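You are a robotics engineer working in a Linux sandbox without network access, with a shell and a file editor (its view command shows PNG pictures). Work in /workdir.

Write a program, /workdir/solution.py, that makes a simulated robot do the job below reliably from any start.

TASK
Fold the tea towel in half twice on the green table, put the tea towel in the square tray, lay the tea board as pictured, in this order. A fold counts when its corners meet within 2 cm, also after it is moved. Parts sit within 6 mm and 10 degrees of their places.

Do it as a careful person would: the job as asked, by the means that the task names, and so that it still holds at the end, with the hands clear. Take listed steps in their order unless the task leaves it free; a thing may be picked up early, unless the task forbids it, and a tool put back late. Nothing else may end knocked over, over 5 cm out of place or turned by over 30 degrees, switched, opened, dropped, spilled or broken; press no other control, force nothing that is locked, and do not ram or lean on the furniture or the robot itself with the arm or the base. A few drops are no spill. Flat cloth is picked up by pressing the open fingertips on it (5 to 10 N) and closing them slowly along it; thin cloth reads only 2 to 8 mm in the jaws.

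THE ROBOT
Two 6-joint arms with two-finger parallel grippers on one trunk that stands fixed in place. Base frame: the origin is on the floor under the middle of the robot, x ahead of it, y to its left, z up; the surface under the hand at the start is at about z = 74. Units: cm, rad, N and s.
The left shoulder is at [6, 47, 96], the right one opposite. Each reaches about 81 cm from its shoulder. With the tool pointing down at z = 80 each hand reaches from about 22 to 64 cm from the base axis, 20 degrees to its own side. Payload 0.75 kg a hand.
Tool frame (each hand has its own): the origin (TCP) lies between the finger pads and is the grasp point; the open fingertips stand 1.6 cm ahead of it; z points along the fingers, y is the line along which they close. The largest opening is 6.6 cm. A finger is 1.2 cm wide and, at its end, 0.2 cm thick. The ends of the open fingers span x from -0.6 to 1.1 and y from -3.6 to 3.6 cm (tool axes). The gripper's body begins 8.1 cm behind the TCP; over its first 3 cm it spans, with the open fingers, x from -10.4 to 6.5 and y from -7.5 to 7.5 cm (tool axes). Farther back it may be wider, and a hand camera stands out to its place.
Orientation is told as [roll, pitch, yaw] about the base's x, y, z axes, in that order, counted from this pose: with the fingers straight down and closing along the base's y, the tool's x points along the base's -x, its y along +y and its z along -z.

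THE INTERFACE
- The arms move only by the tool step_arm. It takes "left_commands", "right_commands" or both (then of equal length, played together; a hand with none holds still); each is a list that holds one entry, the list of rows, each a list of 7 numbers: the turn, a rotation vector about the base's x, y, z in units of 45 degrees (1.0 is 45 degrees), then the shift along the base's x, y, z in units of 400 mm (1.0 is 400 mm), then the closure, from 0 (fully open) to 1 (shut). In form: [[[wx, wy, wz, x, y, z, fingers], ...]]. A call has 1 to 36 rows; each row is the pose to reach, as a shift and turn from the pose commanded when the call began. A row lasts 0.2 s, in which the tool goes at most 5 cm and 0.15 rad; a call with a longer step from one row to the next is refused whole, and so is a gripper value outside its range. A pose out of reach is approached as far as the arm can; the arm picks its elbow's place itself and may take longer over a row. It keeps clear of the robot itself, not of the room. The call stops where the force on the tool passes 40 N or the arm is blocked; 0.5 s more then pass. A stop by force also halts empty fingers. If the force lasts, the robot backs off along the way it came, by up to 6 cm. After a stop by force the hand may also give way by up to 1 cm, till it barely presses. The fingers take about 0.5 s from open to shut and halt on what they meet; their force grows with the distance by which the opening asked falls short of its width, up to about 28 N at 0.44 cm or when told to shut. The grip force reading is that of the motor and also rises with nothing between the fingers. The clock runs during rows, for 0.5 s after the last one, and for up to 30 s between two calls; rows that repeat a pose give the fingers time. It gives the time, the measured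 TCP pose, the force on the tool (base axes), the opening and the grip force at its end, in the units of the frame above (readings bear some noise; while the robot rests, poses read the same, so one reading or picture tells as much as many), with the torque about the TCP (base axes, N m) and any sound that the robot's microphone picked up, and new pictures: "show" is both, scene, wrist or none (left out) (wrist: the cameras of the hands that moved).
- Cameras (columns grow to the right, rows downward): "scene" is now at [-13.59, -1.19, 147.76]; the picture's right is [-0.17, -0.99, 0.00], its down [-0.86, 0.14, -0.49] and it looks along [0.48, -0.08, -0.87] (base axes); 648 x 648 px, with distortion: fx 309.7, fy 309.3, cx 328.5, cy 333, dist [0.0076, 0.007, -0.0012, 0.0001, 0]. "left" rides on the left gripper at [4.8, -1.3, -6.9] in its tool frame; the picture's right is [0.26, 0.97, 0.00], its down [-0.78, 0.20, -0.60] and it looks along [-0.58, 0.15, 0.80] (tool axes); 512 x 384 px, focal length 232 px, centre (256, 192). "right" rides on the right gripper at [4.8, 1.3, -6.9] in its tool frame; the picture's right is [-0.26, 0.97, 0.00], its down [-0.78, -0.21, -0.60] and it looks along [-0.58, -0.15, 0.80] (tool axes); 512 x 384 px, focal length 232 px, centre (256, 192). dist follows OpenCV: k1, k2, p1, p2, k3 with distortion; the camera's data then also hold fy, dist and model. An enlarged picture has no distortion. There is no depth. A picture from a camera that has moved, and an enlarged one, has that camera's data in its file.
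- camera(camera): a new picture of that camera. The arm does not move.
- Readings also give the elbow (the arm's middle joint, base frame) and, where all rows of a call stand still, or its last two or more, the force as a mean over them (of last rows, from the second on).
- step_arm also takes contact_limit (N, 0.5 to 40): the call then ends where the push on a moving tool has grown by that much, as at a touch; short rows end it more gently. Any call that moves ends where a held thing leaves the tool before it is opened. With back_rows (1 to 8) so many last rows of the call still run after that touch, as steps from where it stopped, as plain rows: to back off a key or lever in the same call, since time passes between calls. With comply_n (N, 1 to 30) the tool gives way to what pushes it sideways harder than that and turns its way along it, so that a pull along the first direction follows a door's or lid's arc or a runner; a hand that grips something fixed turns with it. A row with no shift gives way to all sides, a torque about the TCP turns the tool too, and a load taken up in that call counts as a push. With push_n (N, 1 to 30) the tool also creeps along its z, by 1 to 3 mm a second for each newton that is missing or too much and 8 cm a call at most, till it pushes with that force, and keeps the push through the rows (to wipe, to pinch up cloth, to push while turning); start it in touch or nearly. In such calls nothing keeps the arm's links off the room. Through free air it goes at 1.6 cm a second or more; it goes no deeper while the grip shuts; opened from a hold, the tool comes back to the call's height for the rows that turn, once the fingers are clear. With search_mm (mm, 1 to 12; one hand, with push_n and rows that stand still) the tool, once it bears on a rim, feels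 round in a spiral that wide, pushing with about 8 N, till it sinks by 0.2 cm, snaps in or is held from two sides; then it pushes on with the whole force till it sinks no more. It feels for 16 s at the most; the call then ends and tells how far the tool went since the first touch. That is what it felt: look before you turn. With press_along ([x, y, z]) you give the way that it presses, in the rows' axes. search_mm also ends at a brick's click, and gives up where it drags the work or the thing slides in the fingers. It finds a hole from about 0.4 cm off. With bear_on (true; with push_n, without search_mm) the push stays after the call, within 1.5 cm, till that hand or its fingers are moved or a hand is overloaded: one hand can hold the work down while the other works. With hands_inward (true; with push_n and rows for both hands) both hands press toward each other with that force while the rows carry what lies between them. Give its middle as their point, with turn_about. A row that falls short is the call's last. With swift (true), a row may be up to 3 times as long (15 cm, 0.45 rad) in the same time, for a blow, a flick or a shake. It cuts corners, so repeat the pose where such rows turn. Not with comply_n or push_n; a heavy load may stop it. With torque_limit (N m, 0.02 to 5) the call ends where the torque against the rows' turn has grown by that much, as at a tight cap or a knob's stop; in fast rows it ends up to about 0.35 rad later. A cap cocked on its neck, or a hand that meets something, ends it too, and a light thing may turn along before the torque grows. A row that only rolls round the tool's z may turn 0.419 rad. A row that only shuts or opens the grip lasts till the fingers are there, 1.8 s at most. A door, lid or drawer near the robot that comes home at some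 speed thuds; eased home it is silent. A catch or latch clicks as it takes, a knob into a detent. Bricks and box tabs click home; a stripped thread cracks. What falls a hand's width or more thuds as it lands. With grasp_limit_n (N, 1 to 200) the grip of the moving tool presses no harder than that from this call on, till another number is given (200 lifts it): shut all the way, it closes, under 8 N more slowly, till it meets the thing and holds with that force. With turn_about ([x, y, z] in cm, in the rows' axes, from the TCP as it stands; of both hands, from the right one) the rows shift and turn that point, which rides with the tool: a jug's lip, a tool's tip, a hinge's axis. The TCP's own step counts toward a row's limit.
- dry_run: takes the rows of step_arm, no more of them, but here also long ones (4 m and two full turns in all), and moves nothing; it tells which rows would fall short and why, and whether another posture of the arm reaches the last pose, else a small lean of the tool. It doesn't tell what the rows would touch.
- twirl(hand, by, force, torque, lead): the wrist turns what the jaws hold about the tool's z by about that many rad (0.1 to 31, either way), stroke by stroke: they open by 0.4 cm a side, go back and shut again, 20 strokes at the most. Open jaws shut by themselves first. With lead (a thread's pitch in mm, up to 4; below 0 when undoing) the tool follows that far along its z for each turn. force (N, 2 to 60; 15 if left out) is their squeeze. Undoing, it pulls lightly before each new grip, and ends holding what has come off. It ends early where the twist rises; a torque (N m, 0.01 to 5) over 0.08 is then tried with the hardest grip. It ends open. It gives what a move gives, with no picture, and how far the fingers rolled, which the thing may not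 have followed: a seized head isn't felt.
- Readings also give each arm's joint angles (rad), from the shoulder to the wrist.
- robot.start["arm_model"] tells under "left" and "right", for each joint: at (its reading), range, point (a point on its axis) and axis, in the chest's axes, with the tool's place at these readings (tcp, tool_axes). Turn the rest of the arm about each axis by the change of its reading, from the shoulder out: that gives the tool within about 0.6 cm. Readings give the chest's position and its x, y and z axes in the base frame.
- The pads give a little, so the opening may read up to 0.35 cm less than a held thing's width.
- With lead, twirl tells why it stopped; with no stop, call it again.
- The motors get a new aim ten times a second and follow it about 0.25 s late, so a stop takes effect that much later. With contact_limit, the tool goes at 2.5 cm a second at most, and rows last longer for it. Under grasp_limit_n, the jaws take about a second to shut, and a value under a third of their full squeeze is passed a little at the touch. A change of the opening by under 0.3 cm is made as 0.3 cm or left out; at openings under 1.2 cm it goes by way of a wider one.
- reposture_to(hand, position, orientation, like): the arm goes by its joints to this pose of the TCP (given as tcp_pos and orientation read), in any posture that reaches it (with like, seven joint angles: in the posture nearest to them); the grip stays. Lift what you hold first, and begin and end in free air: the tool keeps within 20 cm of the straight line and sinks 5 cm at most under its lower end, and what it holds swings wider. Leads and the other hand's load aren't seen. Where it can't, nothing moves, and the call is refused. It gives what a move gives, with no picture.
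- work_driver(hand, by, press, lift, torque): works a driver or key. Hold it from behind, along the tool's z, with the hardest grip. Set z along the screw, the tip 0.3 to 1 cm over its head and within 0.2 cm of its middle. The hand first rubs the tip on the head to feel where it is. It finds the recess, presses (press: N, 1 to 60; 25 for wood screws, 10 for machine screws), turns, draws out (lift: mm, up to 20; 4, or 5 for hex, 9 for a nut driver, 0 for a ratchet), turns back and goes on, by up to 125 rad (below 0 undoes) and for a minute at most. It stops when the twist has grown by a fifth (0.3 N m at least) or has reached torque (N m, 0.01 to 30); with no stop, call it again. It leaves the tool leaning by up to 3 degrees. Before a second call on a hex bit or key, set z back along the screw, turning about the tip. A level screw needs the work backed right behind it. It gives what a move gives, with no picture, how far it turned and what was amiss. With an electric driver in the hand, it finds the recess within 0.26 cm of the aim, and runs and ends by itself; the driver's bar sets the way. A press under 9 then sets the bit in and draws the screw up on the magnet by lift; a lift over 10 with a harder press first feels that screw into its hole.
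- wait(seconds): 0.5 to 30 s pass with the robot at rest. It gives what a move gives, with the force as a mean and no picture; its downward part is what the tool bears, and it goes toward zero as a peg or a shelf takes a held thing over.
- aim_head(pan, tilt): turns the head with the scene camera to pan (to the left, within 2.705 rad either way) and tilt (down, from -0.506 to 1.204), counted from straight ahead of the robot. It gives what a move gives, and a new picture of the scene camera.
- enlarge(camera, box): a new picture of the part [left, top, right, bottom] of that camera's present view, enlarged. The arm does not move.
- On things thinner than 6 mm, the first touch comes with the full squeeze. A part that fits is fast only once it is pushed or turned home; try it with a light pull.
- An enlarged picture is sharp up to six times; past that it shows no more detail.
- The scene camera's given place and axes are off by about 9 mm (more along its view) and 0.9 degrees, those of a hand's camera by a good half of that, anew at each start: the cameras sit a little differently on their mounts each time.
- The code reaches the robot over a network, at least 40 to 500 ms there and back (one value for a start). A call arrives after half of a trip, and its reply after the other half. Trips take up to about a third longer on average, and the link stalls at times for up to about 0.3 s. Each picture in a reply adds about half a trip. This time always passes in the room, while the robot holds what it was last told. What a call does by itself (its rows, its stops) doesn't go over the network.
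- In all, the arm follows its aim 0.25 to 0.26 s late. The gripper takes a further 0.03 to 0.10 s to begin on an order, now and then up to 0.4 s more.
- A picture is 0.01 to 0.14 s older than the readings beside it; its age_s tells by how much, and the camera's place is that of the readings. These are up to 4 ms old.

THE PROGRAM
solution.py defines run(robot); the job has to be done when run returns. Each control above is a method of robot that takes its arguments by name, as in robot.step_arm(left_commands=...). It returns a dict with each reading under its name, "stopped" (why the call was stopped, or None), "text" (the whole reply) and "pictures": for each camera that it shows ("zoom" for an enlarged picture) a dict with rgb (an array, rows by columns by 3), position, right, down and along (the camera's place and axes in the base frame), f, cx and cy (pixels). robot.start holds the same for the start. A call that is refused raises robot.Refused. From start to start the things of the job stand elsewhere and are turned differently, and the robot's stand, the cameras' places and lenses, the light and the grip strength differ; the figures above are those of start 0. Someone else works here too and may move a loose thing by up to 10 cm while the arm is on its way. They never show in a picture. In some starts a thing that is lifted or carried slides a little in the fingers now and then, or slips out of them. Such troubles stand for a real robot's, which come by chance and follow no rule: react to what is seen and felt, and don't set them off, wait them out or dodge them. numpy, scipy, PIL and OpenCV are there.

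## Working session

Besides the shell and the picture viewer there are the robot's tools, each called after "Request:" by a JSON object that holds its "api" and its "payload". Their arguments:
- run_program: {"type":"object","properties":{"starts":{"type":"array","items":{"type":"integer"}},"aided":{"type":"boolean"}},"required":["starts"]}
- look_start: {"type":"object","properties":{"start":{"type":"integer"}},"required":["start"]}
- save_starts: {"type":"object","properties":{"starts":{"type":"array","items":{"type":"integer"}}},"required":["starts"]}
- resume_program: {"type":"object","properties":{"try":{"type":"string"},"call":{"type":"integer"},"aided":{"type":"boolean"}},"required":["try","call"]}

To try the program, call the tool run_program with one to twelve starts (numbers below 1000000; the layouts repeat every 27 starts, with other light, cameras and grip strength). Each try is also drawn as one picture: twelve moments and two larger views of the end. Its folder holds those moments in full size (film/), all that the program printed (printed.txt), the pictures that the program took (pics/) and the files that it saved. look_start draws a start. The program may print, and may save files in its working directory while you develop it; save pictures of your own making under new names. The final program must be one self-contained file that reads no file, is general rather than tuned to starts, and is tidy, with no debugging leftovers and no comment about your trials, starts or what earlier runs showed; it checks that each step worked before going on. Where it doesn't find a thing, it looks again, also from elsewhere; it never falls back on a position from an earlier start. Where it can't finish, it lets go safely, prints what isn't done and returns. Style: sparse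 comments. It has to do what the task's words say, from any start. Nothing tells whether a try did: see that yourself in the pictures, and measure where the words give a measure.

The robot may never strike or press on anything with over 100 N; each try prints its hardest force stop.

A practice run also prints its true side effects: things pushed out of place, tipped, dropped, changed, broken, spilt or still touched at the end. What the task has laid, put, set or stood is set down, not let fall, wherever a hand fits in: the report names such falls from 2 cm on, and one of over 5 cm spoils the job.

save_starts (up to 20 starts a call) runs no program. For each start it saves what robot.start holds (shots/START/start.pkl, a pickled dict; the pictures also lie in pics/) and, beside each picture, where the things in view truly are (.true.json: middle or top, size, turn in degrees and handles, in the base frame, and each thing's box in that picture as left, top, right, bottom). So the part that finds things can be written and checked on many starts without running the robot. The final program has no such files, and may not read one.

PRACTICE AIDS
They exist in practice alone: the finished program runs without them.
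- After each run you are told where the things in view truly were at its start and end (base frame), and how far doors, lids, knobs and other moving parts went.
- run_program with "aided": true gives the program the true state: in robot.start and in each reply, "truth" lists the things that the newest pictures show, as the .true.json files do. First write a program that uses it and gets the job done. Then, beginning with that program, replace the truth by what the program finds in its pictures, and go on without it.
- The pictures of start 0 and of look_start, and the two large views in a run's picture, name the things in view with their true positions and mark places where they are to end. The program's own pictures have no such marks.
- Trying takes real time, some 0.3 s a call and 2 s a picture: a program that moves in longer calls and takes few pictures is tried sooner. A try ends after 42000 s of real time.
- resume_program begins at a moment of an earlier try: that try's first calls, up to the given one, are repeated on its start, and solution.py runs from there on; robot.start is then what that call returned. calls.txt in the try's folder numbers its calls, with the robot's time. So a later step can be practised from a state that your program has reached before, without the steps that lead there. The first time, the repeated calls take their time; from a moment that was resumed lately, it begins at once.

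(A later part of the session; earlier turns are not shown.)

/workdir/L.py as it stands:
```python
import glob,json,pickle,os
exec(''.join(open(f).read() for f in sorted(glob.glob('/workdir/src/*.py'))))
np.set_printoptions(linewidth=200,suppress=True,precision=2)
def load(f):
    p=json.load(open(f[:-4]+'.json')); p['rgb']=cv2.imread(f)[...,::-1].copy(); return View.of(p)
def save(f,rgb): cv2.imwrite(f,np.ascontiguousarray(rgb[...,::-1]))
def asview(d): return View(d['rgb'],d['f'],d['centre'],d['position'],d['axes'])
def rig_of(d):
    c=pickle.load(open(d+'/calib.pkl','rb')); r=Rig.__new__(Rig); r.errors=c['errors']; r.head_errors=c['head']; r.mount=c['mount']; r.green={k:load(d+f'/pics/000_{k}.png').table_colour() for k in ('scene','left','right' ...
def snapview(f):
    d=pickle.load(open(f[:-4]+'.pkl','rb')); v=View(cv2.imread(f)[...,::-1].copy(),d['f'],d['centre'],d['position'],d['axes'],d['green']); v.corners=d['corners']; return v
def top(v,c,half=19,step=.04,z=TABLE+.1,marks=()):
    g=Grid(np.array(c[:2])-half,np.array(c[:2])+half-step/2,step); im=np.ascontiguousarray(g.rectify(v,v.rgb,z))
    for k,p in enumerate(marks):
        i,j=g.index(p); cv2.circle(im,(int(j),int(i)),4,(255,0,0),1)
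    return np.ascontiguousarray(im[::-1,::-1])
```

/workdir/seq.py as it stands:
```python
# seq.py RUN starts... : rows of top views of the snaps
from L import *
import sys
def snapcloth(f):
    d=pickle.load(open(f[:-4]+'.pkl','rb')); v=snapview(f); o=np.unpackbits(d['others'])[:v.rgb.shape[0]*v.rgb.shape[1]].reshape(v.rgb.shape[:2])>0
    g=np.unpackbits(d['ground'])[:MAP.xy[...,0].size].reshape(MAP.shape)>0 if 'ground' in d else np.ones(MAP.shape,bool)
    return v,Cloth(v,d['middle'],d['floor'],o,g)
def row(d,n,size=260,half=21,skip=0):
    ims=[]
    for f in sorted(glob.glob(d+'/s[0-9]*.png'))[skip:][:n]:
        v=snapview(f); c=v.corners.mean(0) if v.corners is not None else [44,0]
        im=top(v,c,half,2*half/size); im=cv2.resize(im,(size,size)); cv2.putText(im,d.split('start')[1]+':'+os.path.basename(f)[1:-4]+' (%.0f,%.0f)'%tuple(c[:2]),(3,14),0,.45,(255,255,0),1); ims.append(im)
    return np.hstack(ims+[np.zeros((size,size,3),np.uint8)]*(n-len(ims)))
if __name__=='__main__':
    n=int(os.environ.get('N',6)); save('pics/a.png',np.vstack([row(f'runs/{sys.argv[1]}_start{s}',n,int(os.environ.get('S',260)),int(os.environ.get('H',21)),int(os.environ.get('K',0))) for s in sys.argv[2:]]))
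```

```bash
cd /workdir && cat src/g_cloth.py; cat exp/t3.py; cat exp/e18.py; cat build.sh; cat d36.py
```

```text
# ---------------------------------------------------------------- seeing the towel

TOWEL = 28.5
CHECK = 3.45
PACE = 0.25


def printed(u, v):
    """How dark the checks are at places on the towel, counted from its white corner."""
    first, second = (np.clip(0.5 + (0.775 - np.abs((w + 0.45) % CHECK - CHECK / 2)) / 0.2, 0, 1) for w in (u, v))
    return first + second + 1.2 * first * second


def standardised(samples):
    return unit(samples - samples.mean(-1, keepdims=True))


def patch(along, across, step=0.2):
    return Grid((along[0], across[0]), (along[1] + 0.01, across[1] + 0.01), step).xy.reshape(-1, 2)


def crossing(first, second):
    """Where two lines meet, each given as a point and a normal."""
    return np.linalg.solve([first[1], second[1]], [first[0] @ first[1], second[0] @ second[1]])


class Cloth:
    """The towel seen from above: its outline, counter-clockwise, and where that is hem and corner."""

    def __init__(self, view, centre, floor, others, ground):
        self.grid = grid = Grid(centre[:2] - 30, centre[:2] + 30, 0.1)
        red, light, blue = np.moveaxis(grid.rectify(view, view.levels, floor + 0.1), -1, 0)
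        self.ink = blue - red - light
        self.mask = towel_patch(view, grid, others, ground[MAP.index(grid.xy)], floor + 0.1)
        if not self.mask.any():
            raise Trouble("the towel is not in sight")
        contours = cv2.findContours(np.uint8(self.mask.T), cv2.RETR_EXTERNAL, cv2.CHAIN_APPROX_NONE)[0]
        points = grid.low + grid.step * max(contours, key=len)[::-1, 0]
        points = ndimage.gaussian_filter1d(points, 1.5, axis=0, mode="wrap")
        way = np.cumsum(norm(points - np.roll(points, 1, 0)))
        self.outline = np.stack([np.interp(np.arange(way[0], way[-1], PACE), way, v) for v in points.T], 1)
        self.tangents = unit(ndimage.gaussian_filter1d(self.outline, 1 / PACE, axis=0, order=1, mode="wrap"))
        self.middle, self.area = grid.xy[self.mask].mean(0), self.mask.sum() * grid.step ** 2

    def likeness(self, origins, directions, points, patterns):
        """How well patches laid at origins along directions match each pattern, at best over small turns and shifts."""
        best = -1.0
        for angle in (-0.14, -0.07, 0.0, 0.07, 0.14):
            along = heading(angle_of(directions) + angle)[:, None]
            for shift in (-0.15, 0.0, 0.15):
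                xy = origins[:, None] + points[:, :1] * along + (points[:, 1:] + shift) * left_of(along)
                seen = sample(self.ink, (xy - self.grid.low)[..., ::-1] / self.grid.step)
                best = np.maximum(best, standardised(seen) @ standardised(patterns).T)
        return best

    @cached_property
    def hems(self):
        """For each point of the outline, its likeness to the towel's white hem and to its blue one."""
        points = patch((-1.9, 1.9), (0.15, 2.95))
        u, v = points.T
        patterns = [printed(u + phase, depth) for depth in (v, TOWEL - v) for phase in np.arange(16) * CHECK / 16]
        return self.likeness(self.outline, self.tangents, points, np.array(patterns)).reshape(-1, 2, 16).max(-1)

    @cached_property
    def tips(self):
        """The outline's sharp points as (index, turn of the outline there, likeness to a corner of the towel)."""
        arm = int(2.2 / PACE)
        onward, back = (unit(np.roll(self.outline, -k, 0) - self.outline) for k in (arm, -arm))
        bend = wrap(angle_of(onward) - angle_of(-back))
        index = np.flatnonzero((bend > 0.7) & (bend == ndimage.maximum_filter1d(bend, 2 * arm + 1, mode="wrap")))
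        points = patch((0.15, 3.0), (0.15, 3.0))
        u, v = points.T
        patterns = np.array([printed(a, b) for a in (u, TOWEL - u) for b in (v, TOWEL - v)])
        along = heading(angle_of(onward + back)[index] - np.pi / 4)
        match = np.max([self.likeness(self.outline[index] + shift * along, along, points, patterns)
                        for shift in (-0.3, -0.15, 0.0)], (0, 2))
        return list(zip(index, bend[index], match))

    def pairs(self, crosswise=0.0):
        """Pairs of outline points to lift the towel by, the best first: (worth, first, second, known to be taut).

        Points on a hem are better than points on a fold, and best if they lie on the same hem.
        Pairs that lie one ahead of the other are worth so much more as crosswise says.
        """
        count, likeness, kind = len(self.outline), self.hems.max(1), self.hems.argmax(1)
        corners, tips = (np.array([index for index, _, match in self.tips if match > least], int) for least in (0.9, 0.72))
        cramped = 4 - np.min(cdist(self.outline, self.outline[tips]), 1, initial=4)
        first, second = np.mgrid[:count:2, :count:2].reshape(2, -1)
        chord, steps = self.outline[second] - self.outline[first], (second - first) % count
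        length, hem = norm(chord), np.clip((likeness - 0.72) / 0.18, 0, 1)
        askew = sum(np.abs(wrap(angle_of(self.tangents[index]) - angle_of(chord))) for index in (first, second))
        hemmed = np.cumsum(np.tile(likeness > 0.85, 2)) * PACE
        hemmed = hemmed[first + steps] - hemmed[first]
        same = ((kind[first] == kind[second]) & (steps * PACE < 27)
                & np.all((corners - first[:, None]) % count > steps[:, None], 1))
        straight = np.clip(1.2 - askew, 0, 1)
        alone = 5 * hem - 1.2 * cramped
        worth = (0.5 * np.minimum(length, 41 - length) + alone[first] + alone[second]
                 + same * hem[first] * hem[second] * (3 + straight * (5 + 0.3 * np.minimum(hemmed, 20))))
        for start, end in zip(corners, np.roll(corners, -1)):
            whole = (end - start) % count
            if norm(self.outline[end] - self.outline[start]) > max(TOWEL - 3.5, whole * PACE - 3.5):
                worth += 6 * ((first - start) % count + steps < whole)
        worth += crosswise * unit(chord)[:, 0] ** 2
        worth[(length < 8) | (length > 26) | (2 * steps > count)] = -np.inf
        taut = same & (straight == 1) & (hemmed > length - 2)
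        while worth.max(initial=-np.inf) > -np.inf:
            best = np.argmax(worth)
            yield worth[best], first[best], second[best], taut[best]
            worth[np.abs(first - first[best]) + np.abs(second - second[best]) < 2.5 / PACE] = -np.inf

    def side(self, outward, low=-0.35, high=0.35):
        """A line along part of the side that faces a direction, as a point and its outward normal."""
        ahead, aside = self.outline @ outward, self.outline @ left_of(outward)
        share = (aside - aside.min()) / np.ptp(aside) - 0.5
        facing = (share > low) & (share < high) & (self.tangents @ left_of(outward) > 0.7)
        points = self.outline[facing & (ahead > np.max(ahead[facing], initial=-np.inf) - 3)]
        if len(points) < 6:
            raise Trouble("the towel has no straight side")
        dx, dy, x, y = cv2.fitLine(np.float32(points), cv2.DIST_L1, 0, 0.01, 0.01)[:, 0].astype(float)
        normal = np.array([dy, -dx])
        return np.array([x, y]), normal * np.sign(normal @ outward)

    @cached_property
    def corners(self):
        """Where the four sides meet: near left, near right, far right, far left."""
        yaw = wrap(4 * enclosing_box(self.outline)[0][2]) / 4
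        sides = [self.side(heading(yaw + quarter * np.pi / 2)) for quarter in (1, 2, 3, 0)]
        return np.array([crossing(sides[k], sides[(k + 1) % 4]) for k in range(4)])

    def end(self, sense):
        """The left and the right corner of the near (-1) or the far (1) end, from the sides right next to them."""
        ahead = heading(wrap(4 * enclosing_box(self.outline)[0][2]) / 4)
        hem = self.side(sense * ahead, -0.42, 0.42)
        return [crossing(hem, self.side(side * left_of(ahead), *sorted(-side * sense * np.array([0.12, 0.45])))) for side in (1, -1)]

    @cached_property
    def ends(self):
        """For each of the corners, the tip of the outline near it that is most like a corner of the towel."""
        index, _, match = map(np.array, zip(*self.tips))
        return self.outline[index[np.argmax(match - 0.08 * cdist(self.corners, self.outline[index]), 1)]]

    @property
    def is_open(self):
        """Whether it lies spread out but for some pleats."""
        return self.area > 0.76 * TOWEL ** 2 and norm(self.ends - np.roll(self.ends, 1, 0)).min() > TOWEL - 9

    @cached_property
    def ears(self):
        """The corners that are turned over."""
        if not self.is_open:
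            return []
        whole = [index for index, bend, match in self.tips if match > 0.88 and bend > 1.2]
        lack = cdist(self.corners, self.outline)
        return [k for k in range(4) if 0.85 < lack[k].min() < 6.5 and not np.any(lack[k, whole] < 3.5)]

    def flaws(self, width, length):
        """How far the sides differ from a rectangle's, how far the outline strays, and the worst lack at a corner."""
        corners = self.corners
        sides = np.roll(corners, -1, 0) - corners
        inside = np.min([(self.outline - corner) @ left_of(unit(side)) for corner, side in zip(corners, sides)], 0)
        lack = [norm(self.outline - corner).min() for corner in corners]
        return norm(sides) - [width, length, width, length], np.abs(inside).max(), max(lack)

    def beyond(self, point, outward, unseen=np.inf):
        """How far the side that runs near a point lies beyond it."""
        ahead, aside = ((self.outline - point) @ np.c_[outward, left_of(outward)]).T
        near = ahead[(np.abs(aside) < 2.5) & (np.abs(ahead) < 3)]
        return np.median(near) if len(near) else unseen

    def evenness(self):
        """How like one even pattern of checks three quarters of the top face are at least."""
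        inside = shrunk(self.mask, 12)
        ink = (self.ink - self.ink[inside].mean()) * inside
        yaw = enclosing_box(self.outline)[0][2]
        pattern = 0.0
        for axis in (yaw, yaw + np.pi / 2):
            waves = np.exp(2j * np.pi / CHECK * self.grid.xy[inside] @ heading(axis + np.arange(-0.2, 0.21, 0.02)).T)
            parts = ink[inside] @ waves
            pattern += np.real(waves * np.conj(parts))[:, np.argmax(np.abs(parts))]
        model = np.zeros(ink.shape)
        model[inside] = pattern
        both, first, second = (self.grid.ring_mean(image, 0, 2.6)[inside] for image in (ink * model, ink ** 2, model ** 2))
        return np.quantile(both / np.sqrt(first * second), 0.25)

    def whiteness(self, outward):
        """Near 1 if the side that faces a direction is the white hem, near -1 if the opposite one is."""
        facing = self.tangents @ left_of(outward)
        white, blue = np.maximum(self.hems - 0.75, 0).T
        return np.tanh(np.sum((white - blue) * np.sign(facing) * (np.abs(facing) > 0.9)) / 3)

    def halfway(self, near, far, inward):
        """The middle of a side: there a white stripe ends, as counted from the white hem."""
        along, shifts = unit(far - near), np.arange(-1.7, 1.71, 0.05)
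        points = (near + far) / 2 + shifts[:, None] * along
        xy = points[:, None] + np.arange(0.6, 4, 0.1)[:, None] * inward
        rise = np.mean(self.grid.read(self.ink, xy + 0.15 * along) - self.grid.read(self.ink, xy - 0.15 * along), 1)
        middle = points[np.argmax((np.abs(rise) + self.whiteness(-along) * rise) * np.exp(-shifts ** 2 / 3))]
        rim = self.outline[np.argmin(norm(self.outline - middle))]
        return middle + ((rim - middle) @ inward) * inward

    def middle_line(self):
        """The middles of the left and the right side, and the direction from the one to the other."""
        near_left, near_right, far_right, far_left = self.corners
        across = unit(near_right + far_right - near_left - far_left)
        return [self.halfway(near_left, far_left, across), self.halfway(near_right, far_right, -across)], across
def fingers(rig,h):
    p,a=rig.pose(h); o=rig.opening(h)/2
    return np.round([p+a@(PAD+[0,s*o,0])-[0,0,TABLE] for s in (1,-1)],2).tolist()
def watch_folder(detail=False):
    trace(Folder,'fetch','unpinch','spread_by_one','stretch','trail','put_down','fold_once','fold_again','to_tray','lies_flat')
    def wrapm(name,after,before=None):
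        f=getattr(Folder,name)
        def g(self,*a,**k):
            if before: before(self,*a)
            r=f(self,*a,**k); after(self,r,*a); return r
        setattr(Folder,name,g)
    def after_pinch(self,r,grips,*a):
        log(f'#{self.rig.robot.n} t={self.rig.robot.t} pinch',r,[(h,g.xy,round(np.degrees(g.yaw)),round(np.degrees(g.pitch)),'tip-aim',self.tips(h)-at(g.xy,TABLE),self.rig.opening(h)) for h,g in grips.items()])
    wrapm('pinch',after_pinch)
    def after_plan(self,r,cloth,*a): log('   plan',round(float(next(cloth.pairs())[0]),1),r and r[1:])
    wrapm('plan_spreading',after_plan)
    if detail:
        def mid(self): 
            hs=[h for h in HANDS if self.tips(h)[2]<TABLE+25] or HANDS; return np.mean([self.tips(h) for h in hs],0)
        def sn(self,tag): m=mid(self); snap(self.rig,m[:2],tag,13,max(TABLE,m[2]-6))
        def after_follow(self,r,steps):
            log('      follow',r,[(h,self.tips(h)-[0,0,TABLE],'err',self.rig.position(h)-p[0]) for h,p in steps[-1].items()])
            if len(steps)>1: sn(self,'f')
        wrapm('follow',after_follow)
        wrapm('press',lambda self,r,grips,*a:log('      pressed',[(h,self.tips(h)-at(g.xy,TABLE)) for h,g in grips.items()]))
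    def look(self,points,margin=3.0,floor=TABLE):
        rig=self.rig; view=rig.look("scene",at(points,floor),margin); t=rig.robot.truth.get('tea towel',{})
        n=f's{rig.robot.n:03d}'; cv2.imwrite(n+'.png',view.rgb[...,::-1]); tr=towel_truth(rig) if t else None
        pickle.dump(dict(f=view.f,centre=view.centre,position=view.position,axes=view.axes,green=view.green,corners=tr,floor=floor,ground=np.packbits(self.scene.ground),middle=(np.min(points,0)+np.max(points,0))/2,others=np.packbits(grown(self.scene.pixels_of_things(view),3))),open(n+'.pkl','wb'))
        log(f'#{rig.robot.n} t={rig.robot.t} rt={time.time()-_t0:.0f} SNAP',None if tr is None else np.round(tr-[0,0,TABLE],1).tolist(),'top',t.get('top_z'))
        return Cloth(view,(np.min(points,0)+np.max(points,0))/2,floor,grown(self.scene.pixels_of_things(view),3),self.scene.ground)
    Folder.look=look
def flaws(cl,w,l):
    try: log('   flaws',cl.flaws(w,l),'corners',cl.corners.tolist() and np.round(cl.corners,1).tolist())
    except Trouble as e: log('   flaws',e)
def mism(rig):
    c=towel_truth(rig); return np.round(np.sort(cdist(c,c)[np.triu_indices(4,1)]),1).tolist()
def resume(robot,path,detail=True):
    d=pickle.load(open(path,'rb')); robot,rig,scene=load_state(robot,path); watch_folder(detail)
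    F=Folder.__new__(Folder); F.rig,F.scene,F.porter=rig,scene,Porter(rig,scene); F.__dict__.update(d['folder']); F.map_room()
    return robot,rig,scene,F
import os
def rel(rig,out=AHEAD,order=None):
    c=towel_truth(rig); d=c[:,:2]-c[:,:2].mean(0); o=dict(zip('TABU',order))
    return ' '.join(f'{n}({d[o[n]]@out:.1f},{d[o[n]]@left_of(out):.1f},z{c[o[n],2]-TABLE:.1f})' for n in 'ATUB')+' top %.1f'%(rig.robot.truth['tea towel']['top_z']-TABLE)
def layers(c0,far):
    d=c0[:,:2]-c0[:,:2].mean(0); s=1 if far=='right' else -1
    return [int(np.argmax(d@(s*np.array(w)))) for w in ([1,1],[-1,1],[-1,-1],[1,-1])]
def strip_rel(rig,o):
    c=towel_truth(rig); return f'T-A {np.round(c[o[0]]-c[o[1]],1)[:2]} U-B {np.round(c[o[3]]-c[o[2]],1)[:2]}'
def absl(rig,o):
    c=towel_truth(rig)[o]-[0,0,TABLE]; return ' '.join(f'{n}({p[0]:.1f},{p[1]:.1f},z{p[2]:.1f})' for n,p in zip('ATUB',c[[1,0,3,2]]))
def say2(*a): print(*a); log('>>>',*a)
class Enough(Exception): pass
CAP=[1e9,1e9]
def start_number(): return int(os.getcwd().split('start')[-1].split('/')[0].split('_')[0]) if 'start' in os.getcwd() else 0
def instrument(robot,rig,scene,F,limit=1e9,cycles=9,shots=True):
    prep=F.prepare; S=dict(k=0,phase=0,last=0,cycle=0,spin=0.)
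    def prepare():
        if robot.t>CAP[S['cycle']>1]: raise Enough()
        cl=prep(); S['k']+=1; save_state(rig,scene,f"st{robot.n+1:03d}",folder={k:getattr(F,k) for k in ('place','strip','square','headroom')},o=S.get('o'))
        log('   area %.2f'%(cl.area/TOWEL**2))
        return cl
    F.prepare=prepare
    def hook(name,f):
        g=getattr(F,name); setattr(F,name,lambda *a,**k:f(g,*a,**k))
    def carrying(g,grip,c): r=g(grip,c); S['spin']=r[1][1]; log('   carrying %.1f'%r[0],round(grip.pitch,2),round(grip.yaw,2),np.array(r[1][1:])); return r
    hook('plan_carrying',carrying)
    def turnplan(g,c):
        r=g(c)
        if S['phase']==2: log('   turning %.1f'%r[0],np.round(c,1).tolist(),r[1] and [(h[0],round(p.gather.pitch,2),round(p.entry.pitch,2),round(p.end.pitch,2),round(p.entry.yaw,2),round(p.end.yaw,2),np.abs(p.steps-TURN).max(0).round(2).tolist()) for h,p in r[1].items()])
        return r
    hook('plan_turning',turnplan)
    def halving(g,c,far): r=g(c,far); S.setdefault('fars',{})[far]=r[0]; S['far']=min(S['fars'],key=S['fars'].get); log('   halving',far,r[0],r[2]); return r
    hook('plan_halving',halving)
    def slide(g,gr,s): log('   slide',[(h,x.xy,round(x.pitch,2),np.atleast_2d(s[h])[-1]) for h,x in gr.items()]); return g(gr,s)
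    hook('slide',slide)
    def passes(g,*a):
        if robot.t>limit: raise Enough()
        return g(*a)
    hook('plan_spreading',passes)
    def spread(g):
        S['cycle']+=1
        if S['cycle']>cycles: raise Enough()
        k=S['k']; r=g(); say2('flat after',S['k']-k-1,'t',robot.t); return r
    hook('spread',spread)
    def shot(tag,wrists=''):
        if not shots: return
        hands=HANDS if S['phase']==2 else ['left']; tag=tag if S['phase']==2 else 't'+tag
        tp=[rig.position(h)+TIP*rig.axes(h)[:,2] for h in hands]; m=np.mean(tp,0); snap(rig,m[:2],tag,15,max(TABLE,m[2]-6))
        log('   @',tag,'jaws',*[rig.opening(h) for h in hands],'tips',*[np.round(p-[0,0,TABLE],1) for p in tp],absl(rig,S['o']))
        for h in hands:
            if h[0] in wrists: p=F.tips(h); snap(rig,p[:2],tag+h[0].upper(),6.5,p[2]+1.0,h)
    S['shot']=shot
    def phase(n):
        def f(g,*a,**k):
            S['phase']=S['last']=n
            if n==1: S['c0']=towel_truth(rig); S['fars']={}; log('   before',mism(rig))
            try: return g(*a,**k)
            finally:
                S['phase']=0
                if n==1: S['o']=layers(S['c0'],S['far']); log('LAYERS',S['o'])
        return f
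    hook('fold_once',phase(1)); hook('fold_again',phase(2)); hook('to_tray',phase(3))
    def stage(g,cl,len_):
        r=g(cl,len_); o=S['o']
        try: fl=cl.flaws(TOWEL/2,TOWEL/2); fl=f'{np.round(fl[0],1)} {fl[1]:.1f} {fl[2]:.1f} ev {cl.evenness():.2f} corners {np.round(cl.corners,1).tolist()}'
        except Trouble: fl='-'
        log('   @ stage',r,absl(rig,o),fl); m=mism(rig)
        say2(('','fold1','fold2','tray')[S['last']],'stage',r,*((m[1],strip_rel(rig,o)) if m[2]>20 else (m[-1],rel(rig,heading(S['spin']) if S['last']==3 else AHEAD,o))))
        if r and r==S.get('force'): S['force']=None; say2('FORCED redo'); return 0
        return r
    hook('stage',stage)
    def clamp(g,*a):
        r=g(*a); say2('jaws',[rig.opening(h) for h in a[0]]) if not r else log('   jaws',[rig.opening(h) for h in a[0]]); shot('took','l'); return r
    hook('clamp',clamp)
    def enter(g,*a): r=g(*a); shot('in','lr'); return r
    hook('enter',enter)
    def flatten(g,*a):
        snap(rig,scene.tray[:2],'prepat',13,TRAY_FLOOR); say2('prepat',mism(rig)[-1],rel(rig,heading(S['spin']),S['o'])); return g(*a)
    hook('flatten',flatten)
    def follow(g,steps,**k):
        r=g(steps,**k)
        if S['phase']==2 and k.get('rows')==3: shot('rise','lr')
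        if S['phase']==2 and k.get('rows')==4 or S['phase']==3 and k.get('speed')==1.8: shot('land')
        return r
    hook('follow',follow)
    def pressed(g,grips,push):
        r=g(grips,push)
        if S['phase']>=2: log('      press',*[np.round(F.tips(h)-at(x.xy,x.floor),2) for h,x in grips.items()])
        if S['phase']==3 and 'left' in grips and shots: p=F.tips('left'); snap(rig,p[:2],'toutL',6.5,p[2]+1.0,'left')
        return r
    hook('press',pressed)
    def taking(g,c): r=g(c); S['phase']==3 and log('   taking %.1f'%r[0],np.round(c,1).tolist()); return r
    hook('plan_taking',taking)
    global turning
    turn0=turning
    def turning(hand,grip,start,corners,steps):
        r=turn0(hand,grip,start,corners,steps)
        if S['phase']==2 and rig.closure['left']==1: log('   @ aim',hand,np.round(corners,2).tolist(),'start',start,'grip',grip.xy,'end',np.round(r[-1][0]+TIP*r[-1][1][:,2],2))
        return r
    return S
def keep(rig,v,tag,**kw):
    cv2.imwrite(f'w{rig.robot.n:04d}_{tag}.jpg',v.rgb[...,::-1],[cv2.IMWRITE_JPEG_QUALITY,95]); pickle.dump(dict(f=v.f,centre=v.centre,position=v.position,axes=v.axes,green=v.green,**kw),open(f'w{rig.robot.n:04d}_{tag}.pkl','wb'))
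def watch_board():
    trace(Porter,'take','carry','set_aside','search','judge','recheck','make_way')
    for name in ('set_down','travel'):
        def w(f,name=name):
            def g(self,*a):
                r=f(self,*a)
                if not r: log('   FAILED',name)
                return r
            return g
        setattr(Porter,name,w(getattr(Porter,name)))
    lk=Rig.look
    def look(self,*a,**k): self.robot.view=lk(self,*a,**k); return self.robot.view
    Rig.look=look
    for name in ('observe','in_hand'):
        def w(f,name=name):
            def g(self,hand,a,*b):
                r=f(self,hand,a,*b); kind=a if b else a.kind; exp=b[0] if b else a.foot; got=r[0] if b else (r.foot if r else None)
                t=true_of(self.rig,self.scene,kind,exp); keep(self.rig,self.rig.robot.view,name,kind=kind.name,exp=exp,true=t)
                log(f'   #{self.rig.robot.n} {name} {kind.name} exp',exp,'seen-exp',None if got is None else got-exp,'true-exp',t and t[0]-exp,'tilt',t and t[1],'lev %.1f'%np.degrees(norm(turn_vector(r[1]))) if b else '' if not r else f'{np.degrees(r.tilt):.1f} proof {r.proof:.2f}','open',self.rig.opening(hand))
                return r
            return g
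        setattr(Porter,name,w(getattr(Porter,name)))
    fb=Scene.follow_board
    def follow_board(self,view):
        b=self.board; fb(self,view); t=self.rig.robot.truth.get('bamboo tea board')
        if b is not self.board: log('   BOARD moved',self.board-b,'true-mine',t and np.array(t['centre'][:2])-self.rig.robot.gauge-self.board[:2])
    Scene.follow_board=follow_board
def board_only(robot):
    robot,rig,scene=begin(robot); watch_board(); P=Porter(rig,scene)
    try: P.lay_board()
    except Trouble as e: say2('trouble',e); give_up(rig)
    except Exception: log(traceback.format_exc()); print('crash'); give_up(rig)
    final_report(rig,scene); say2('t',robot.t)
def whole(robot,limit,cycles,shots=True,force=None,board_until=1e9):
    robot,rig,scene=begin(robot); watch_folder(); watch_board(); trace(Folder,'smooth','comb','swivel','retrieve','rub','iron','shift','take_end','hold_border'); trace(Porter,'pull')
    P=Porter(rig,scene); F=Folder(rig,scene,P); log('zone',F.place,F.strip,F.square); instrument(robot,rig,scene,F,limit,cycles,shots)['force']=force
    for step in (F.fold_and_stow,P.lay_board):
        if step==P.lay_board and robot.t>board_until: return
        try: step()
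        except Enough: say2('enough'); rig.park()
        except Trouble as e: say2('trouble',e); give_up(rig)
        except Exception: log(traceback.format_exc()); print('crash'); give_up(rig)
    final_report(rig,scene)
#!/bin/bash
# build.sh            -> final; build.sh exp/eN.py -> with dev hooks
cd /workdir
if [ -z "$1" ]; then cat src/*.py > solution.py; else cat src/*.py exp/dev.py "$@" > solution.py; fi
python3 -c "import ast;ast.parse(open('solution.py').read())"
from L import *
import re,glob,os,sys
from d26 import cloth_of
from multiprocessing import Pool
def one(d):
    L=open(d+'/log.txt').read().split('\n'); out=[]
    snaps=[(i,int(l[1:].split()[0])) for i,l in enumerate(L) if re.match(r'#\d+ t=\S+ rt=\d+ SNAP \[',l)]
    def info(n):
        f=d+'/s%03d.png'%n; v,cl=cloth_of(f); t=snapview(f).corners; r=[]
        for k in cl.ears:
            c=cl.corners[k]; p=t[np.argmin(norm(t[:,:2]-c))]; lack=cdist([c],cl.outline)[0]
            tp=[(round(float(b),1),round(float(m),2)) for i,b,m in cl.tips if lack[i]<2.0]
            r.append(f'{k}:d{norm(p[:2]-c):.1f} z{p[2]-TABLE:.1f} l{lack.min():.1f} {tp}')
        return r
    for (i,n),(j,m) in zip(snaps,snaps[1:]):
        prev=max([x for _,x in snaps if x<n],default=n); T='\n'.join(L[i:j]); a=re.search(r' rub +(\d) -> True',T); b=re.search(' comb .*True',T)
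        try:
            if a: out.append(f'{d[5:]}:{n} rub {a[1]} {info(n)} -> {info(m)}')
            if b: out.append(f'{d[5:]}:{n} comb {info(prev)} -> {info(m)}')
        except Exception as e: out.append(f'{d} {n} {e!r}')
    return out
if __name__=='__main__':
    with Pool(2) as p:
        for o in p.imap(one,[d for d in sorted(glob.glob('runs/08[0389]_start*')) if os.path.exists(d+'/log.txt')]):
            for l in o: print(l.replace("'",''))
```

```bash
cd /workdir && cat ed.py; cat spv.py; cat dry.py; cat d33.py; ls runs | tail -40
```

```text
class Ed:
    def __init__(s,p): s.p=p; s.s=open(p).read()
    def rep(s,a,b):
        assert s.s.count(a)==1,(s.s.count(a),a); s.s=s.s.replace(a,b)
    def block(s,start,end,new):
        i=s.s.index(start); j=s.s.index(end,i) if end else len(s.s); s.s=s.s[:i]+new+s.s[j:]
    def save(s): open(s.p,'w').write(s.s)
# spv.py RUN start[:from[:to]]... : every survey picture with what was done next
from L import *
import sys,re
from mont import mont
run=sys.argv[1]; ims=[]; W=int(os.environ.get('W',195)); H=float(os.environ.get('H',23)); C=int(os.environ.get('C',8))
for a in sys.argv[2:]:
    s,lo,hi=(a.split(':')+['0','9999'])[:3] if a.count(':')!=1 else a.split(':')+['9999']
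    d=f'runs/{run}_start{s}'; L=open(d+'/log.txt').read().split('\n')
    snaps=[(i,int(l[1:].split()[0])) for i,l in enumerate(L) if re.match(r'#\d+ t=\S+ rt=\d+ SNAP \[',l)]
    for (i,n),(j,_) in zip(snaps,snaps[1:]+[(len(L),0)]):
        if not int(lo)<=n<=int(hi): continue
        T='\n'.join(L[i:j]); acts=[]
        for key,tag in ((' fetch  -> True','fetch'),(' unpinch ','two'),(' spread_by_one','one'),(' retrieve ','retr'),(' put_down','PUT'),('pinch False','MISS'),(' swivel .*True','swiv'),(' comb .*True','comb'),(' rub .*True','rub'),(' smooth .*True','sm'),(' fold_once','F1'),(' take_end','F2'),(' to_tray','tray')):
            if re.search(key,T): acts.append(tag)
        if 'slide' in T and not acts: acts.append('slide')
        if 'sm' in acts: acts[acts.index('sm')]='sm'+''.join(re.findall(r"\('(l|r)",T.split('slide')[1].split('\n')[0]))
        f=d+'/s%03d.png'%n; v=snapview(f); c=pickle.load(open(f[:-4]+'.pkl','rb'))['middle']
        im=cv2.resize(top(v,c,H,H/W,marks=v.corners),(W,W),interpolation=cv2.INTER_AREA); cv2.putText(im,f'{s}:{n} %.0f,%.0f'%tuple(c[:2]),(3,13),0,.42,(255,255,0),1); cv2.putText(im,' '.join(acts),(3,W-5),0,.45,(255,255,0),1); ims.append(im[...,::-1].copy())
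    if os.environ.get('ROW'):
        while len(ims)%C: ims.append(0*ims[0])
mont(ims,'pics/a.png',C)
# dry runs of Folder steps on saved states with a teleporting rig
from L import *
import time,sys
from seq import snapcloth
class FakeRig(Rig):
    def __init__(s):
        s.closure={h:0. for h in HANDS}; s.P={h:(PARK[h],tool(bearing(h,PARK[h]))) for h in HANDS}; s.worst=0; s.rows=0
    def pose(s,h): return s.P[h]
    def opening(s,h): return max(0.4,JAW*(1-s.closure[h]))
    def play(s,tracks,**o):
        for h,r in tracks.items():
            s.P[h]=r[-1][:2]; s.closure[h]=r[-1][2]; s.worst=max(s.worst,*(strain(h,p,a) for p,a,_ in r))
        s.rows+=len(r)
def folder(path):
    d=pickle.load(open(path,'rb')); scene=Scene.__new__(Scene); scene.__dict__.update(d['scene']); rig=scene.rig=FakeRig()
    scene.loose,scene.laid=[[Thing(KINDS[k],f,y,p) for k,f,y,p in d[n]] for n in('loose','laid')]
    F=Folder.__new__(Folder); F.rig,F.scene,F.porter=rig,scene,Porter(rig,scene); F.__dict__.update(d['folder']); F.map_room()
    f=os.path.dirname(path)+'/s%03d.png'%(d['n']-1); v,cl=snapcloth(f); F.prepare=lambda *a:cl
    return F,cl,v
def states(run,s): return sorted(glob.glob(f'runs/{run}_start{s}/st*.pkl'),key=lambda p:int(p.split('/st')[-1][:-4]))
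from dry import *
from d26 import cloth_of
for run,s,n,goal in (('089',131,209,'place'),('089',131,170,'place'),('088',113,186,'strip'),('088',109,173,'strip'),('088',112,205,'strip'),('088',119,320,'place'),('088',119,346,'place'),('083',55,558,'place'),('083',71,180,'place'),('083',77,225,'place'),('088',111,245,'square')):
    d=f'runs/{run}_start{s}'; P=pickle.load(open(f'{d}/st{n}.pkl','rb')); scene=Scene.__new__(Scene); scene.__dict__.update(P['scene']); rig=scene.rig=FakeRig()
    scene.loose,scene.laid=[[Thing(KINDS[k],f,y,p) for k,f,y,p in P[m]] for m in('loose','laid')]
    F=Folder.__new__(Folder); F.rig,F.scene=rig,scene; F.__dict__.update(P['folder']); F.map_room()
    v,cl=cloth_of(d+'/s%03d.png'%(n-1)); c=cl.corners; al=lengthwise(c)
    F.slide=lambda g,sh: print('   ',[(h,np.round([(x.xy-c.mean(0))@al,(x.xy-c.mean(0))@left_of(al)],1).tolist(),round(float(x.pitch),2),np.round(sh[h],1).tolist()) for h,x in g.items()])
    t0=time.time(); print(s,n,'slant %.2f'%angle_of(al),'off',np.round(getattr(F,goal)-c.mean(0),1),'free %.1f'%F.free[MAP.index(cl.outline)].min()); print('   ',F.shift(c,getattr(F,goal)+([-3,0] if goal=='square' or n==209 else 0),3.0 if goal=='place' else .9),round(time.time()-t0,1))
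083_start61
083_start70
083_start71
083_start72
083_start73
083_start74
083_start76
083_start77
083_start78
084_start76
085_start55
086_start76
087_start55
088_start108
088_start109
088_start110
088_start111
088_start112
088_start113
088_start114
088_start115
088_start116
088_start117
088_start118
088_start119
089_start120
089_start121
089_start122
089_start123
089_start124
089_start125
089_start126
089_start127
089_start128
089_start129
089_start130
089_start131
090_start123
091_start123
092_start123
```

```bash
cd /workdir && cp -r src src_092 && timeout 500 python d36.py; for s in 120 121 122 123 124 125 126 127 128 129 130 131; do echo "== $s"; grep '>>>' runs/089_start$s/log.txt | cut -c1-170; done
```

```text
080_start104:201 comb [3:d4.5 z0.3 l2.6 []] -> [1:d1.3 z1.6 l0.9 [(0.9, 0.59)], 3:d4.6 z0.2 l2.7 []]
080_start98:277 rub 3 [3:d2.2 z1.3 l1.2 [(0.9, 0.6)]] -> []
083_start55:434 rub 1 [1:d5.2 z0.1 l2.9 []] -> [1:d5.0 z0.1 l2.2 []]
083_start55:473 comb [1:d5.2 z0.1 l2.4 []] -> [1:d5.7 z0.1 l3.1 []]
083_start55:557 rub 1 [1:d0.7 z1.2 l0.9 [(1.3, 0.87)], 2:d4.2 z0.7 l1.8 [(1.6, 0.36)], 3:d5.6 z0.5 l1.0 [(1.4, 0.6)]] -> [2:d4.2 z0.7 l1.2 [(1.6, 0.36)], 3:d6.0 z0.6 l1.5 [(1.3, 0.52)]]
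083_start55:583 rub 2 [2:d4.4 z0.7 l1.7 [(1.6, 0.33)], 3:d5.8 z0.7 l1.5 [(1.4, 0.61)]] -> [2:d4.2 z0.8 l1.3 [(1.3, 0.59)]]
083_start55:718 comb [] -> [3:d6.2 z0.3 l3.1 []]
083_start61:500 rub 0 [0:d3.9 z0.1 l2.2 []] -> [0:d2.9 z0.1 l0.9 []]
083_start61:565 comb [0:d3.2 z0.1 l2.0 []] -> [0:d3.4 z0.1 l2.0 []]
083_start70:180 rub 2 [2:d6.0 z0.4 l2.7 []] -> [2:d5.2 z0.2 l1.9 []]
083_start70:245 comb [1:d6.2 z0.2 l3.2 []] -> [1:d5.8 z0.2 l3.3 []]
083_start70:321 rub 1 [1:d4.7 z2.3 l3.4 []] -> []
083_start70:360 comb [1:d1.3 z1.8 l1.1 [(0.8, 0.58)]] -> [1:d3.3 z2.3 l2.3 []]
083_start70:549 rub 0 [0:d2.9 z0.1 l2.0 [], 1:d1.2 z0.1 l1.3 [(1.1, 0.78)]] -> [1:d1.0 z0.1 l1.1 [(1.2, 0.82)], 2:d1.8 z2.3 l1.0 [(1.9, 0.78)]]
083_start70:601 comb [0:d2.3 z0.1 l0.9 [(1.4, 0.86)]] -> []
083_start73:165 rub 1 [1:d1.0 z1.3 l1.5 [(1.0, 0.86)]] -> []
083_start73:528 rub 0 [0:d1.2 z0.1 l1.4 [(1.2, 0.81)], 3:d4.1 z0.1 l2.3 []] -> [3:d3.4 z0.1 l1.6 []]
083_start73:541 rub 3 [3:d3.4 z0.1 l1.6 []] -> [3:d2.8 z0.1 l1.3 []]
083_start74:397 rub 0 [0:d1.3 z1.0 l1.3 [(0.8, 0.64)]] -> []
083_start74:436 comb [0:d1.3 z0.9 l0.9 [(0.8, 0.66), (0.8, 0.43)]] -> []
083_start76:477 rub 2 [2:d2.4 z1.7 l1.0 [(1.5, 0.6)]] -> []
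083_start76:542 comb [1:d3.2 z1.4 l2.1 []] -> [1:d2.9 z1.4 l1.9 []]
083_start76:651 rub 1 [1:d3.1 z0.1 l1.8 [(1.0, 0.84)], 3:d4.1 z0.4 l3.1 []] -> [3:d4.7 z0.3 l3.7 []]
083_start78:248 comb [] -> []
083_start78:462 rub 3 [3:d2.5 z0.1 l1.3 []] -> [0:d0.8 z1.3 l1.5 [(1.1, 0.73)], 1:d0.8 z1.0 l1.1 [(1.3, 0.87)], 3:d2.1 z0.1 l1.1 []]
083_start78:475 rub 0 [0:d0.8 z1.3 l1.5 [(1.1, 0.73)], 1:d0.8 z1.0 l1.1 [(1.3, 0.87)], 3:d2.1 z0.1 l1.1 []] -> []
088_start119:332 rub 1 [1:d3.1 z0.9 l1.6 [(1.3, 0.42)], 2:d0.7 z0.1 l0.9 [(1.1, 0.76)]] -> []
089_start121:156 rub 1 [1:d0.8 z1.4 l1.2 [(1.0, 0.77)]] -> []
089_start122:138 rub 1 [1:d0.7 z1.8 l1.5 [(1.0, 0.85)]] -> []
089_start122:177 comb [1:d0.6 z0.9 l1.0 [(1.2, 0.84)]] -> []
089_start124:199 comb [0:d5.4 z0.2 l3.5 []] -> [0:d4.1 z0.1 l2.3 []]
089_start124:333 rub 0 [0:d3.6 z1.7 l2.5 []] -> [0:d3.4 z1.2 l2.3 []]
089_start124:359 comb [0:d3.4 z1.2 l2.3 []] -> [0:d2.9 z1.3 l2.0 []]
089_start125:154 rub 3 [3:d2.8 z2.1 l1.4 [(1.3, 0.78)]] -> [3:d2.7 z1.1 l1.0 []]
089_start125:206 comb [0:d3.2 z1.0 l1.5 [(0.9, 0.58)]] -> [0:d3.9 z1.2 l2.3 []]
089_start125:276 rub 3 [3:d4.0 z0.1 l2.2 []] -> []
089_start125:320 rub 3 [3:d3.5 z0.1 l1.6 []] -> [3:d3.5 z0.1 l1.5 []]
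089_start125:388 comb [0:d4.1 z0.1 l2.4 []] -> []
089_start128:193 rub 0 [0:d4.4 z0.1 l1.7 [(1.1, 0.89)], 2:d5.4 z0.3 l2.5 []] -> [2:d4.0 z0.1 l2.2 []]
089_start128:206 rub 2 [2:d4.0 z0.1 l2.2 []] -> [0:d2.4 z0.1 l2.1 [], 2:d3.7 z0.1 l1.7 []]
089_start128:232 comb [0:d2.4 z0.1 l2.1 [], 2:d3.7 z0.1 l1.7 []] -> [2:d4.4 z0.3 l2.5 []]
089_start128:290 rub 0 [0:d3.5 z1.4 l2.5 []] -> []
089_start129:168 rub 3 [3:d2.0 z0.1 l1.2 [(0.8, 0.64)]] -> [3:d1.6 z0.1 l1.0 [(0.9, 0.73), (0.8, 0.53)]]
089_start129:207 comb [0:d2.0 z0.1 l1.1 [(0.8, 0.66)]] -> [0:d0.9 z0.1 l0.9 [(1.0, 0.9)]]
089_start130:158 comb [0:d1.7 z0.1 l1.7 [(1.5, 0.51)]] -> []
== 120
>>> flat after 4 t 282.5
>>> fold1 stage 1 0.8 T-A [-0.3  0.7] U-B [-0.1  0.2]
>>> fold2 stage 2 0.9 A(-0.4,-0.1,z0.6) T(-0.2,0.2,z0.5) U(0.2,0.1,z0.2) B(0.3,-0.1,z0.1) top 2.8
>>> prepat 2.4 A(1.0,-0.2,z1.3) T(1.1,-0.3,z0.9) U(-1.2,0.3,z0.7) B(-0.9,0.1,z0.6) top 3.9
>>> tray stage 3 3.3 A(0.7,-0.3,z0.8) T(1.0,-0.5,z0.6) U(0.4,0.2,z0.6) B(-2.1,0.5,z0.6) top 3.1
== 121
>>> flat after 5 t 269.2
>>> fold1 stage 1 0.8 T-A [0.  0.8] U-B [-0.3  0.3]
>>> fold2 stage 2 1.2 A(-0.2,-0.4,z1.0) T(0.1,-0.0,z0.5) U(-0.0,0.3,z0.2) B(0.2,0.2,z0.1) top 1.4
>>> jaws [0.83]
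>>> tray stage 2 0.7 A(-0.2,-0.1,z0.7) T(-0.0,-0.0,z0.4) U(0.2,0.1,z0.2) B(0.1,0.0,z0.1) top 1.6
>>> jaws [0.86]
>>> tray stage 2 0.8 A(-0.2,0.1,z0.8) T(-0.1,0.1,z0.4) U(0.2,0.0,z0.2) B(0.1,-0.2,z0.1) top 2.3
>>> prepat 5.4 A(1.4,0.6,z2.0) T(1.2,0.6,z1.7) U(0.7,0.1,z0.7) B(-3.4,-1.4,z0.6) top 3.1
>>> tray stage 3 5.7 A(1.7,0.5,z2.2) T(1.7,0.5,z1.9) U(-0.0,0.5,z0.6) B(-3.4,-1.5,z0.6) top 3.0
== 122
>>> flat after 8 t 311.9
>>> fold1 stage 1 0.6 T-A [-0.2  0.5] U-B [-0.3  0. ]
>>> fold2 stage 2 1.2 A(0.1,-0.4,z1.1) T(0.2,0.2,z0.5) U(-0.0,0.1,z0.4) B(-0.2,0.1,z0.1) top 1.7
>>> prepat 1.1 A(0.1,0.1,z1.5) T(0.3,0.1,z0.9) U(0.1,0.0,z0.8) B(-0.4,-0.2,z0.6) top 2.2
>>> tray stage 3 0.9 A(-0.0,0.1,z1.4) T(0.4,0.2,z1.0) U(0.0,-0.0,z0.8) B(-0.4,-0.2,z0.6) top 2.2
== 123
>>> flat after 4 t 282.1
>>> fold1 stage 1 1.0 T-A [-0.6  0.8] U-B [-0.2  0.3]
>>> fold2 stage 2 1.1 A(-0.5,-0.1,z0.7) T(-0.1,0.3,z0.6) U(0.4,-0.1,z0.2) B(0.4,-0.2,z0.1) top 1.5
>>> prepat 6.2 A(0.5,1.3,z0.8) T(1.2,1.2,z0.6) U(1.6,0.7,z0.6) B(-3.3,-3.1,z0.6) top 2.5
>>> tray stage 3 6.3 A(0.6,1.2,z0.8) T(1.3,1.1,z0.6) U(1.7,0.5,z0.6) B(-3.6,-2.7,z0.6) top 2.2
== 124
>>> enough
== 125
>>> flat after 21 t 619.8
>>> fold1 stage 1 1.4 T-A [-0.6  1.2] U-B [-0.4  0.5]
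>>> enough
== 126
>>> flat after 5 t 313.7
>>> fold1 stage 1 1.2 T-A [0.2 1.2] U-B [0.1 0.7]
>>> fold2 stage 1 1.3 T-A [0.  1.3] U-B [-0.1  0.7]
>>> jaws [0.76]
>>> jaws [0.2]
>>> fold2 stage 2 1.7 A(-0.6,-0.1,z1.0) T(-0.6,0.5,z0.6) U(0.5,0.1,z0.2) B(0.5,-0.7,z0.1) top 2.1
>>> tray stage 2 1.8 A(-0.7,0.1,z1.0) T(-0.5,0.5,z0.6) U(0.6,0.2,z0.1) B(0.7,-0.7,z0.1) top 1.8
>>> jaws [0.84]
>>> tray stage 2 1.2 A(-0.3,0.2,z0.7) T(-0.3,0.3,z0.3) U(0.1,0.0,z0.1) B(0.4,-0.6,z0.1) top 2.2
>>> jaws [1.08]
>>> tray stage 2 1.2 A(-0.4,0.3,z0.6) T(-0.0,0.2,z0.5) U(0.3,-0.0,z0.2) B(0.2,-0.5,z0.1) top 1.8
>>> prepat 1.2 A(-0.1,0.3,z1.5) T(-0.2,0.3,z1.4) U(0.4,-0.2,z0.6) B(-0.1,-0.5,z0.6) top 3.1
>>> tray stage 3 1.2 A(0.1,0.2,z1.2) T(0.0,0.3,z1.0) U(0.5,-0.2,z0.6) B(-0.7,-0.3,z0.6) top 2.4
== 127
>>> flat after 9 t 504.3
>>> fold1 stage 1 1.5 T-A [-0.4  1.4] U-B [-0.8  0.2]
>>> jaws [0.32]
>>> fold2 stage 2 1.9 A(-0.1,-1.0,z1.5) T(0.1,-0.3,z1.7) U(-0.2,0.6,z1.3) B(0.3,0.7,z0.7) top 2.0
>>> prepat 1.7 A(-0.4,-0.4,z2.0) T(0.3,-0.4,z2.0) U(0.3,0.3,z1.6) B(-0.2,0.5,z0.6) top 2.4
>>> enough
== 128
>>> enough
== 129
>>> enough
== 130
>>> flat after 9 t 312.9
>>> fold1 stage 1 1.6 T-A [-0.5  1.5] U-B [-0.5  0.7]
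>>> fold2 stage 2 1.1 A(-0.2,-0.5,z0.8) T(-0.0,0.2,z0.7) U(-0.2,0.4,z0.2) B(0.4,-0.0,z0.1) top 2.0
>>> prepat 4.4 A(1.7,-0.4,z1.4) T(1.9,-0.4,z0.9) U(-1.3,0.1,z0.6) B(-2.3,0.8,z0.6) top 3.2
>>> tray stage 3 5.0 A(1.9,-0.4,z1.7) T(2.2,-0.4,z0.9) U(-1.4,0.1,z0.6) B(-2.7,0.7,z0.8) top 3.1
== 131
>>> flat after 3 t 228.2
>>> fold1 stage 0 27.1 T-A [26.5 -5.6] U-B [26.2 -6. ]
>>> flat after 1 t 274.8
>>> fold1 stage 0 28.0 T-A [26.4 -5.5] U-B [27.3 -6.2]
>>> enough
```

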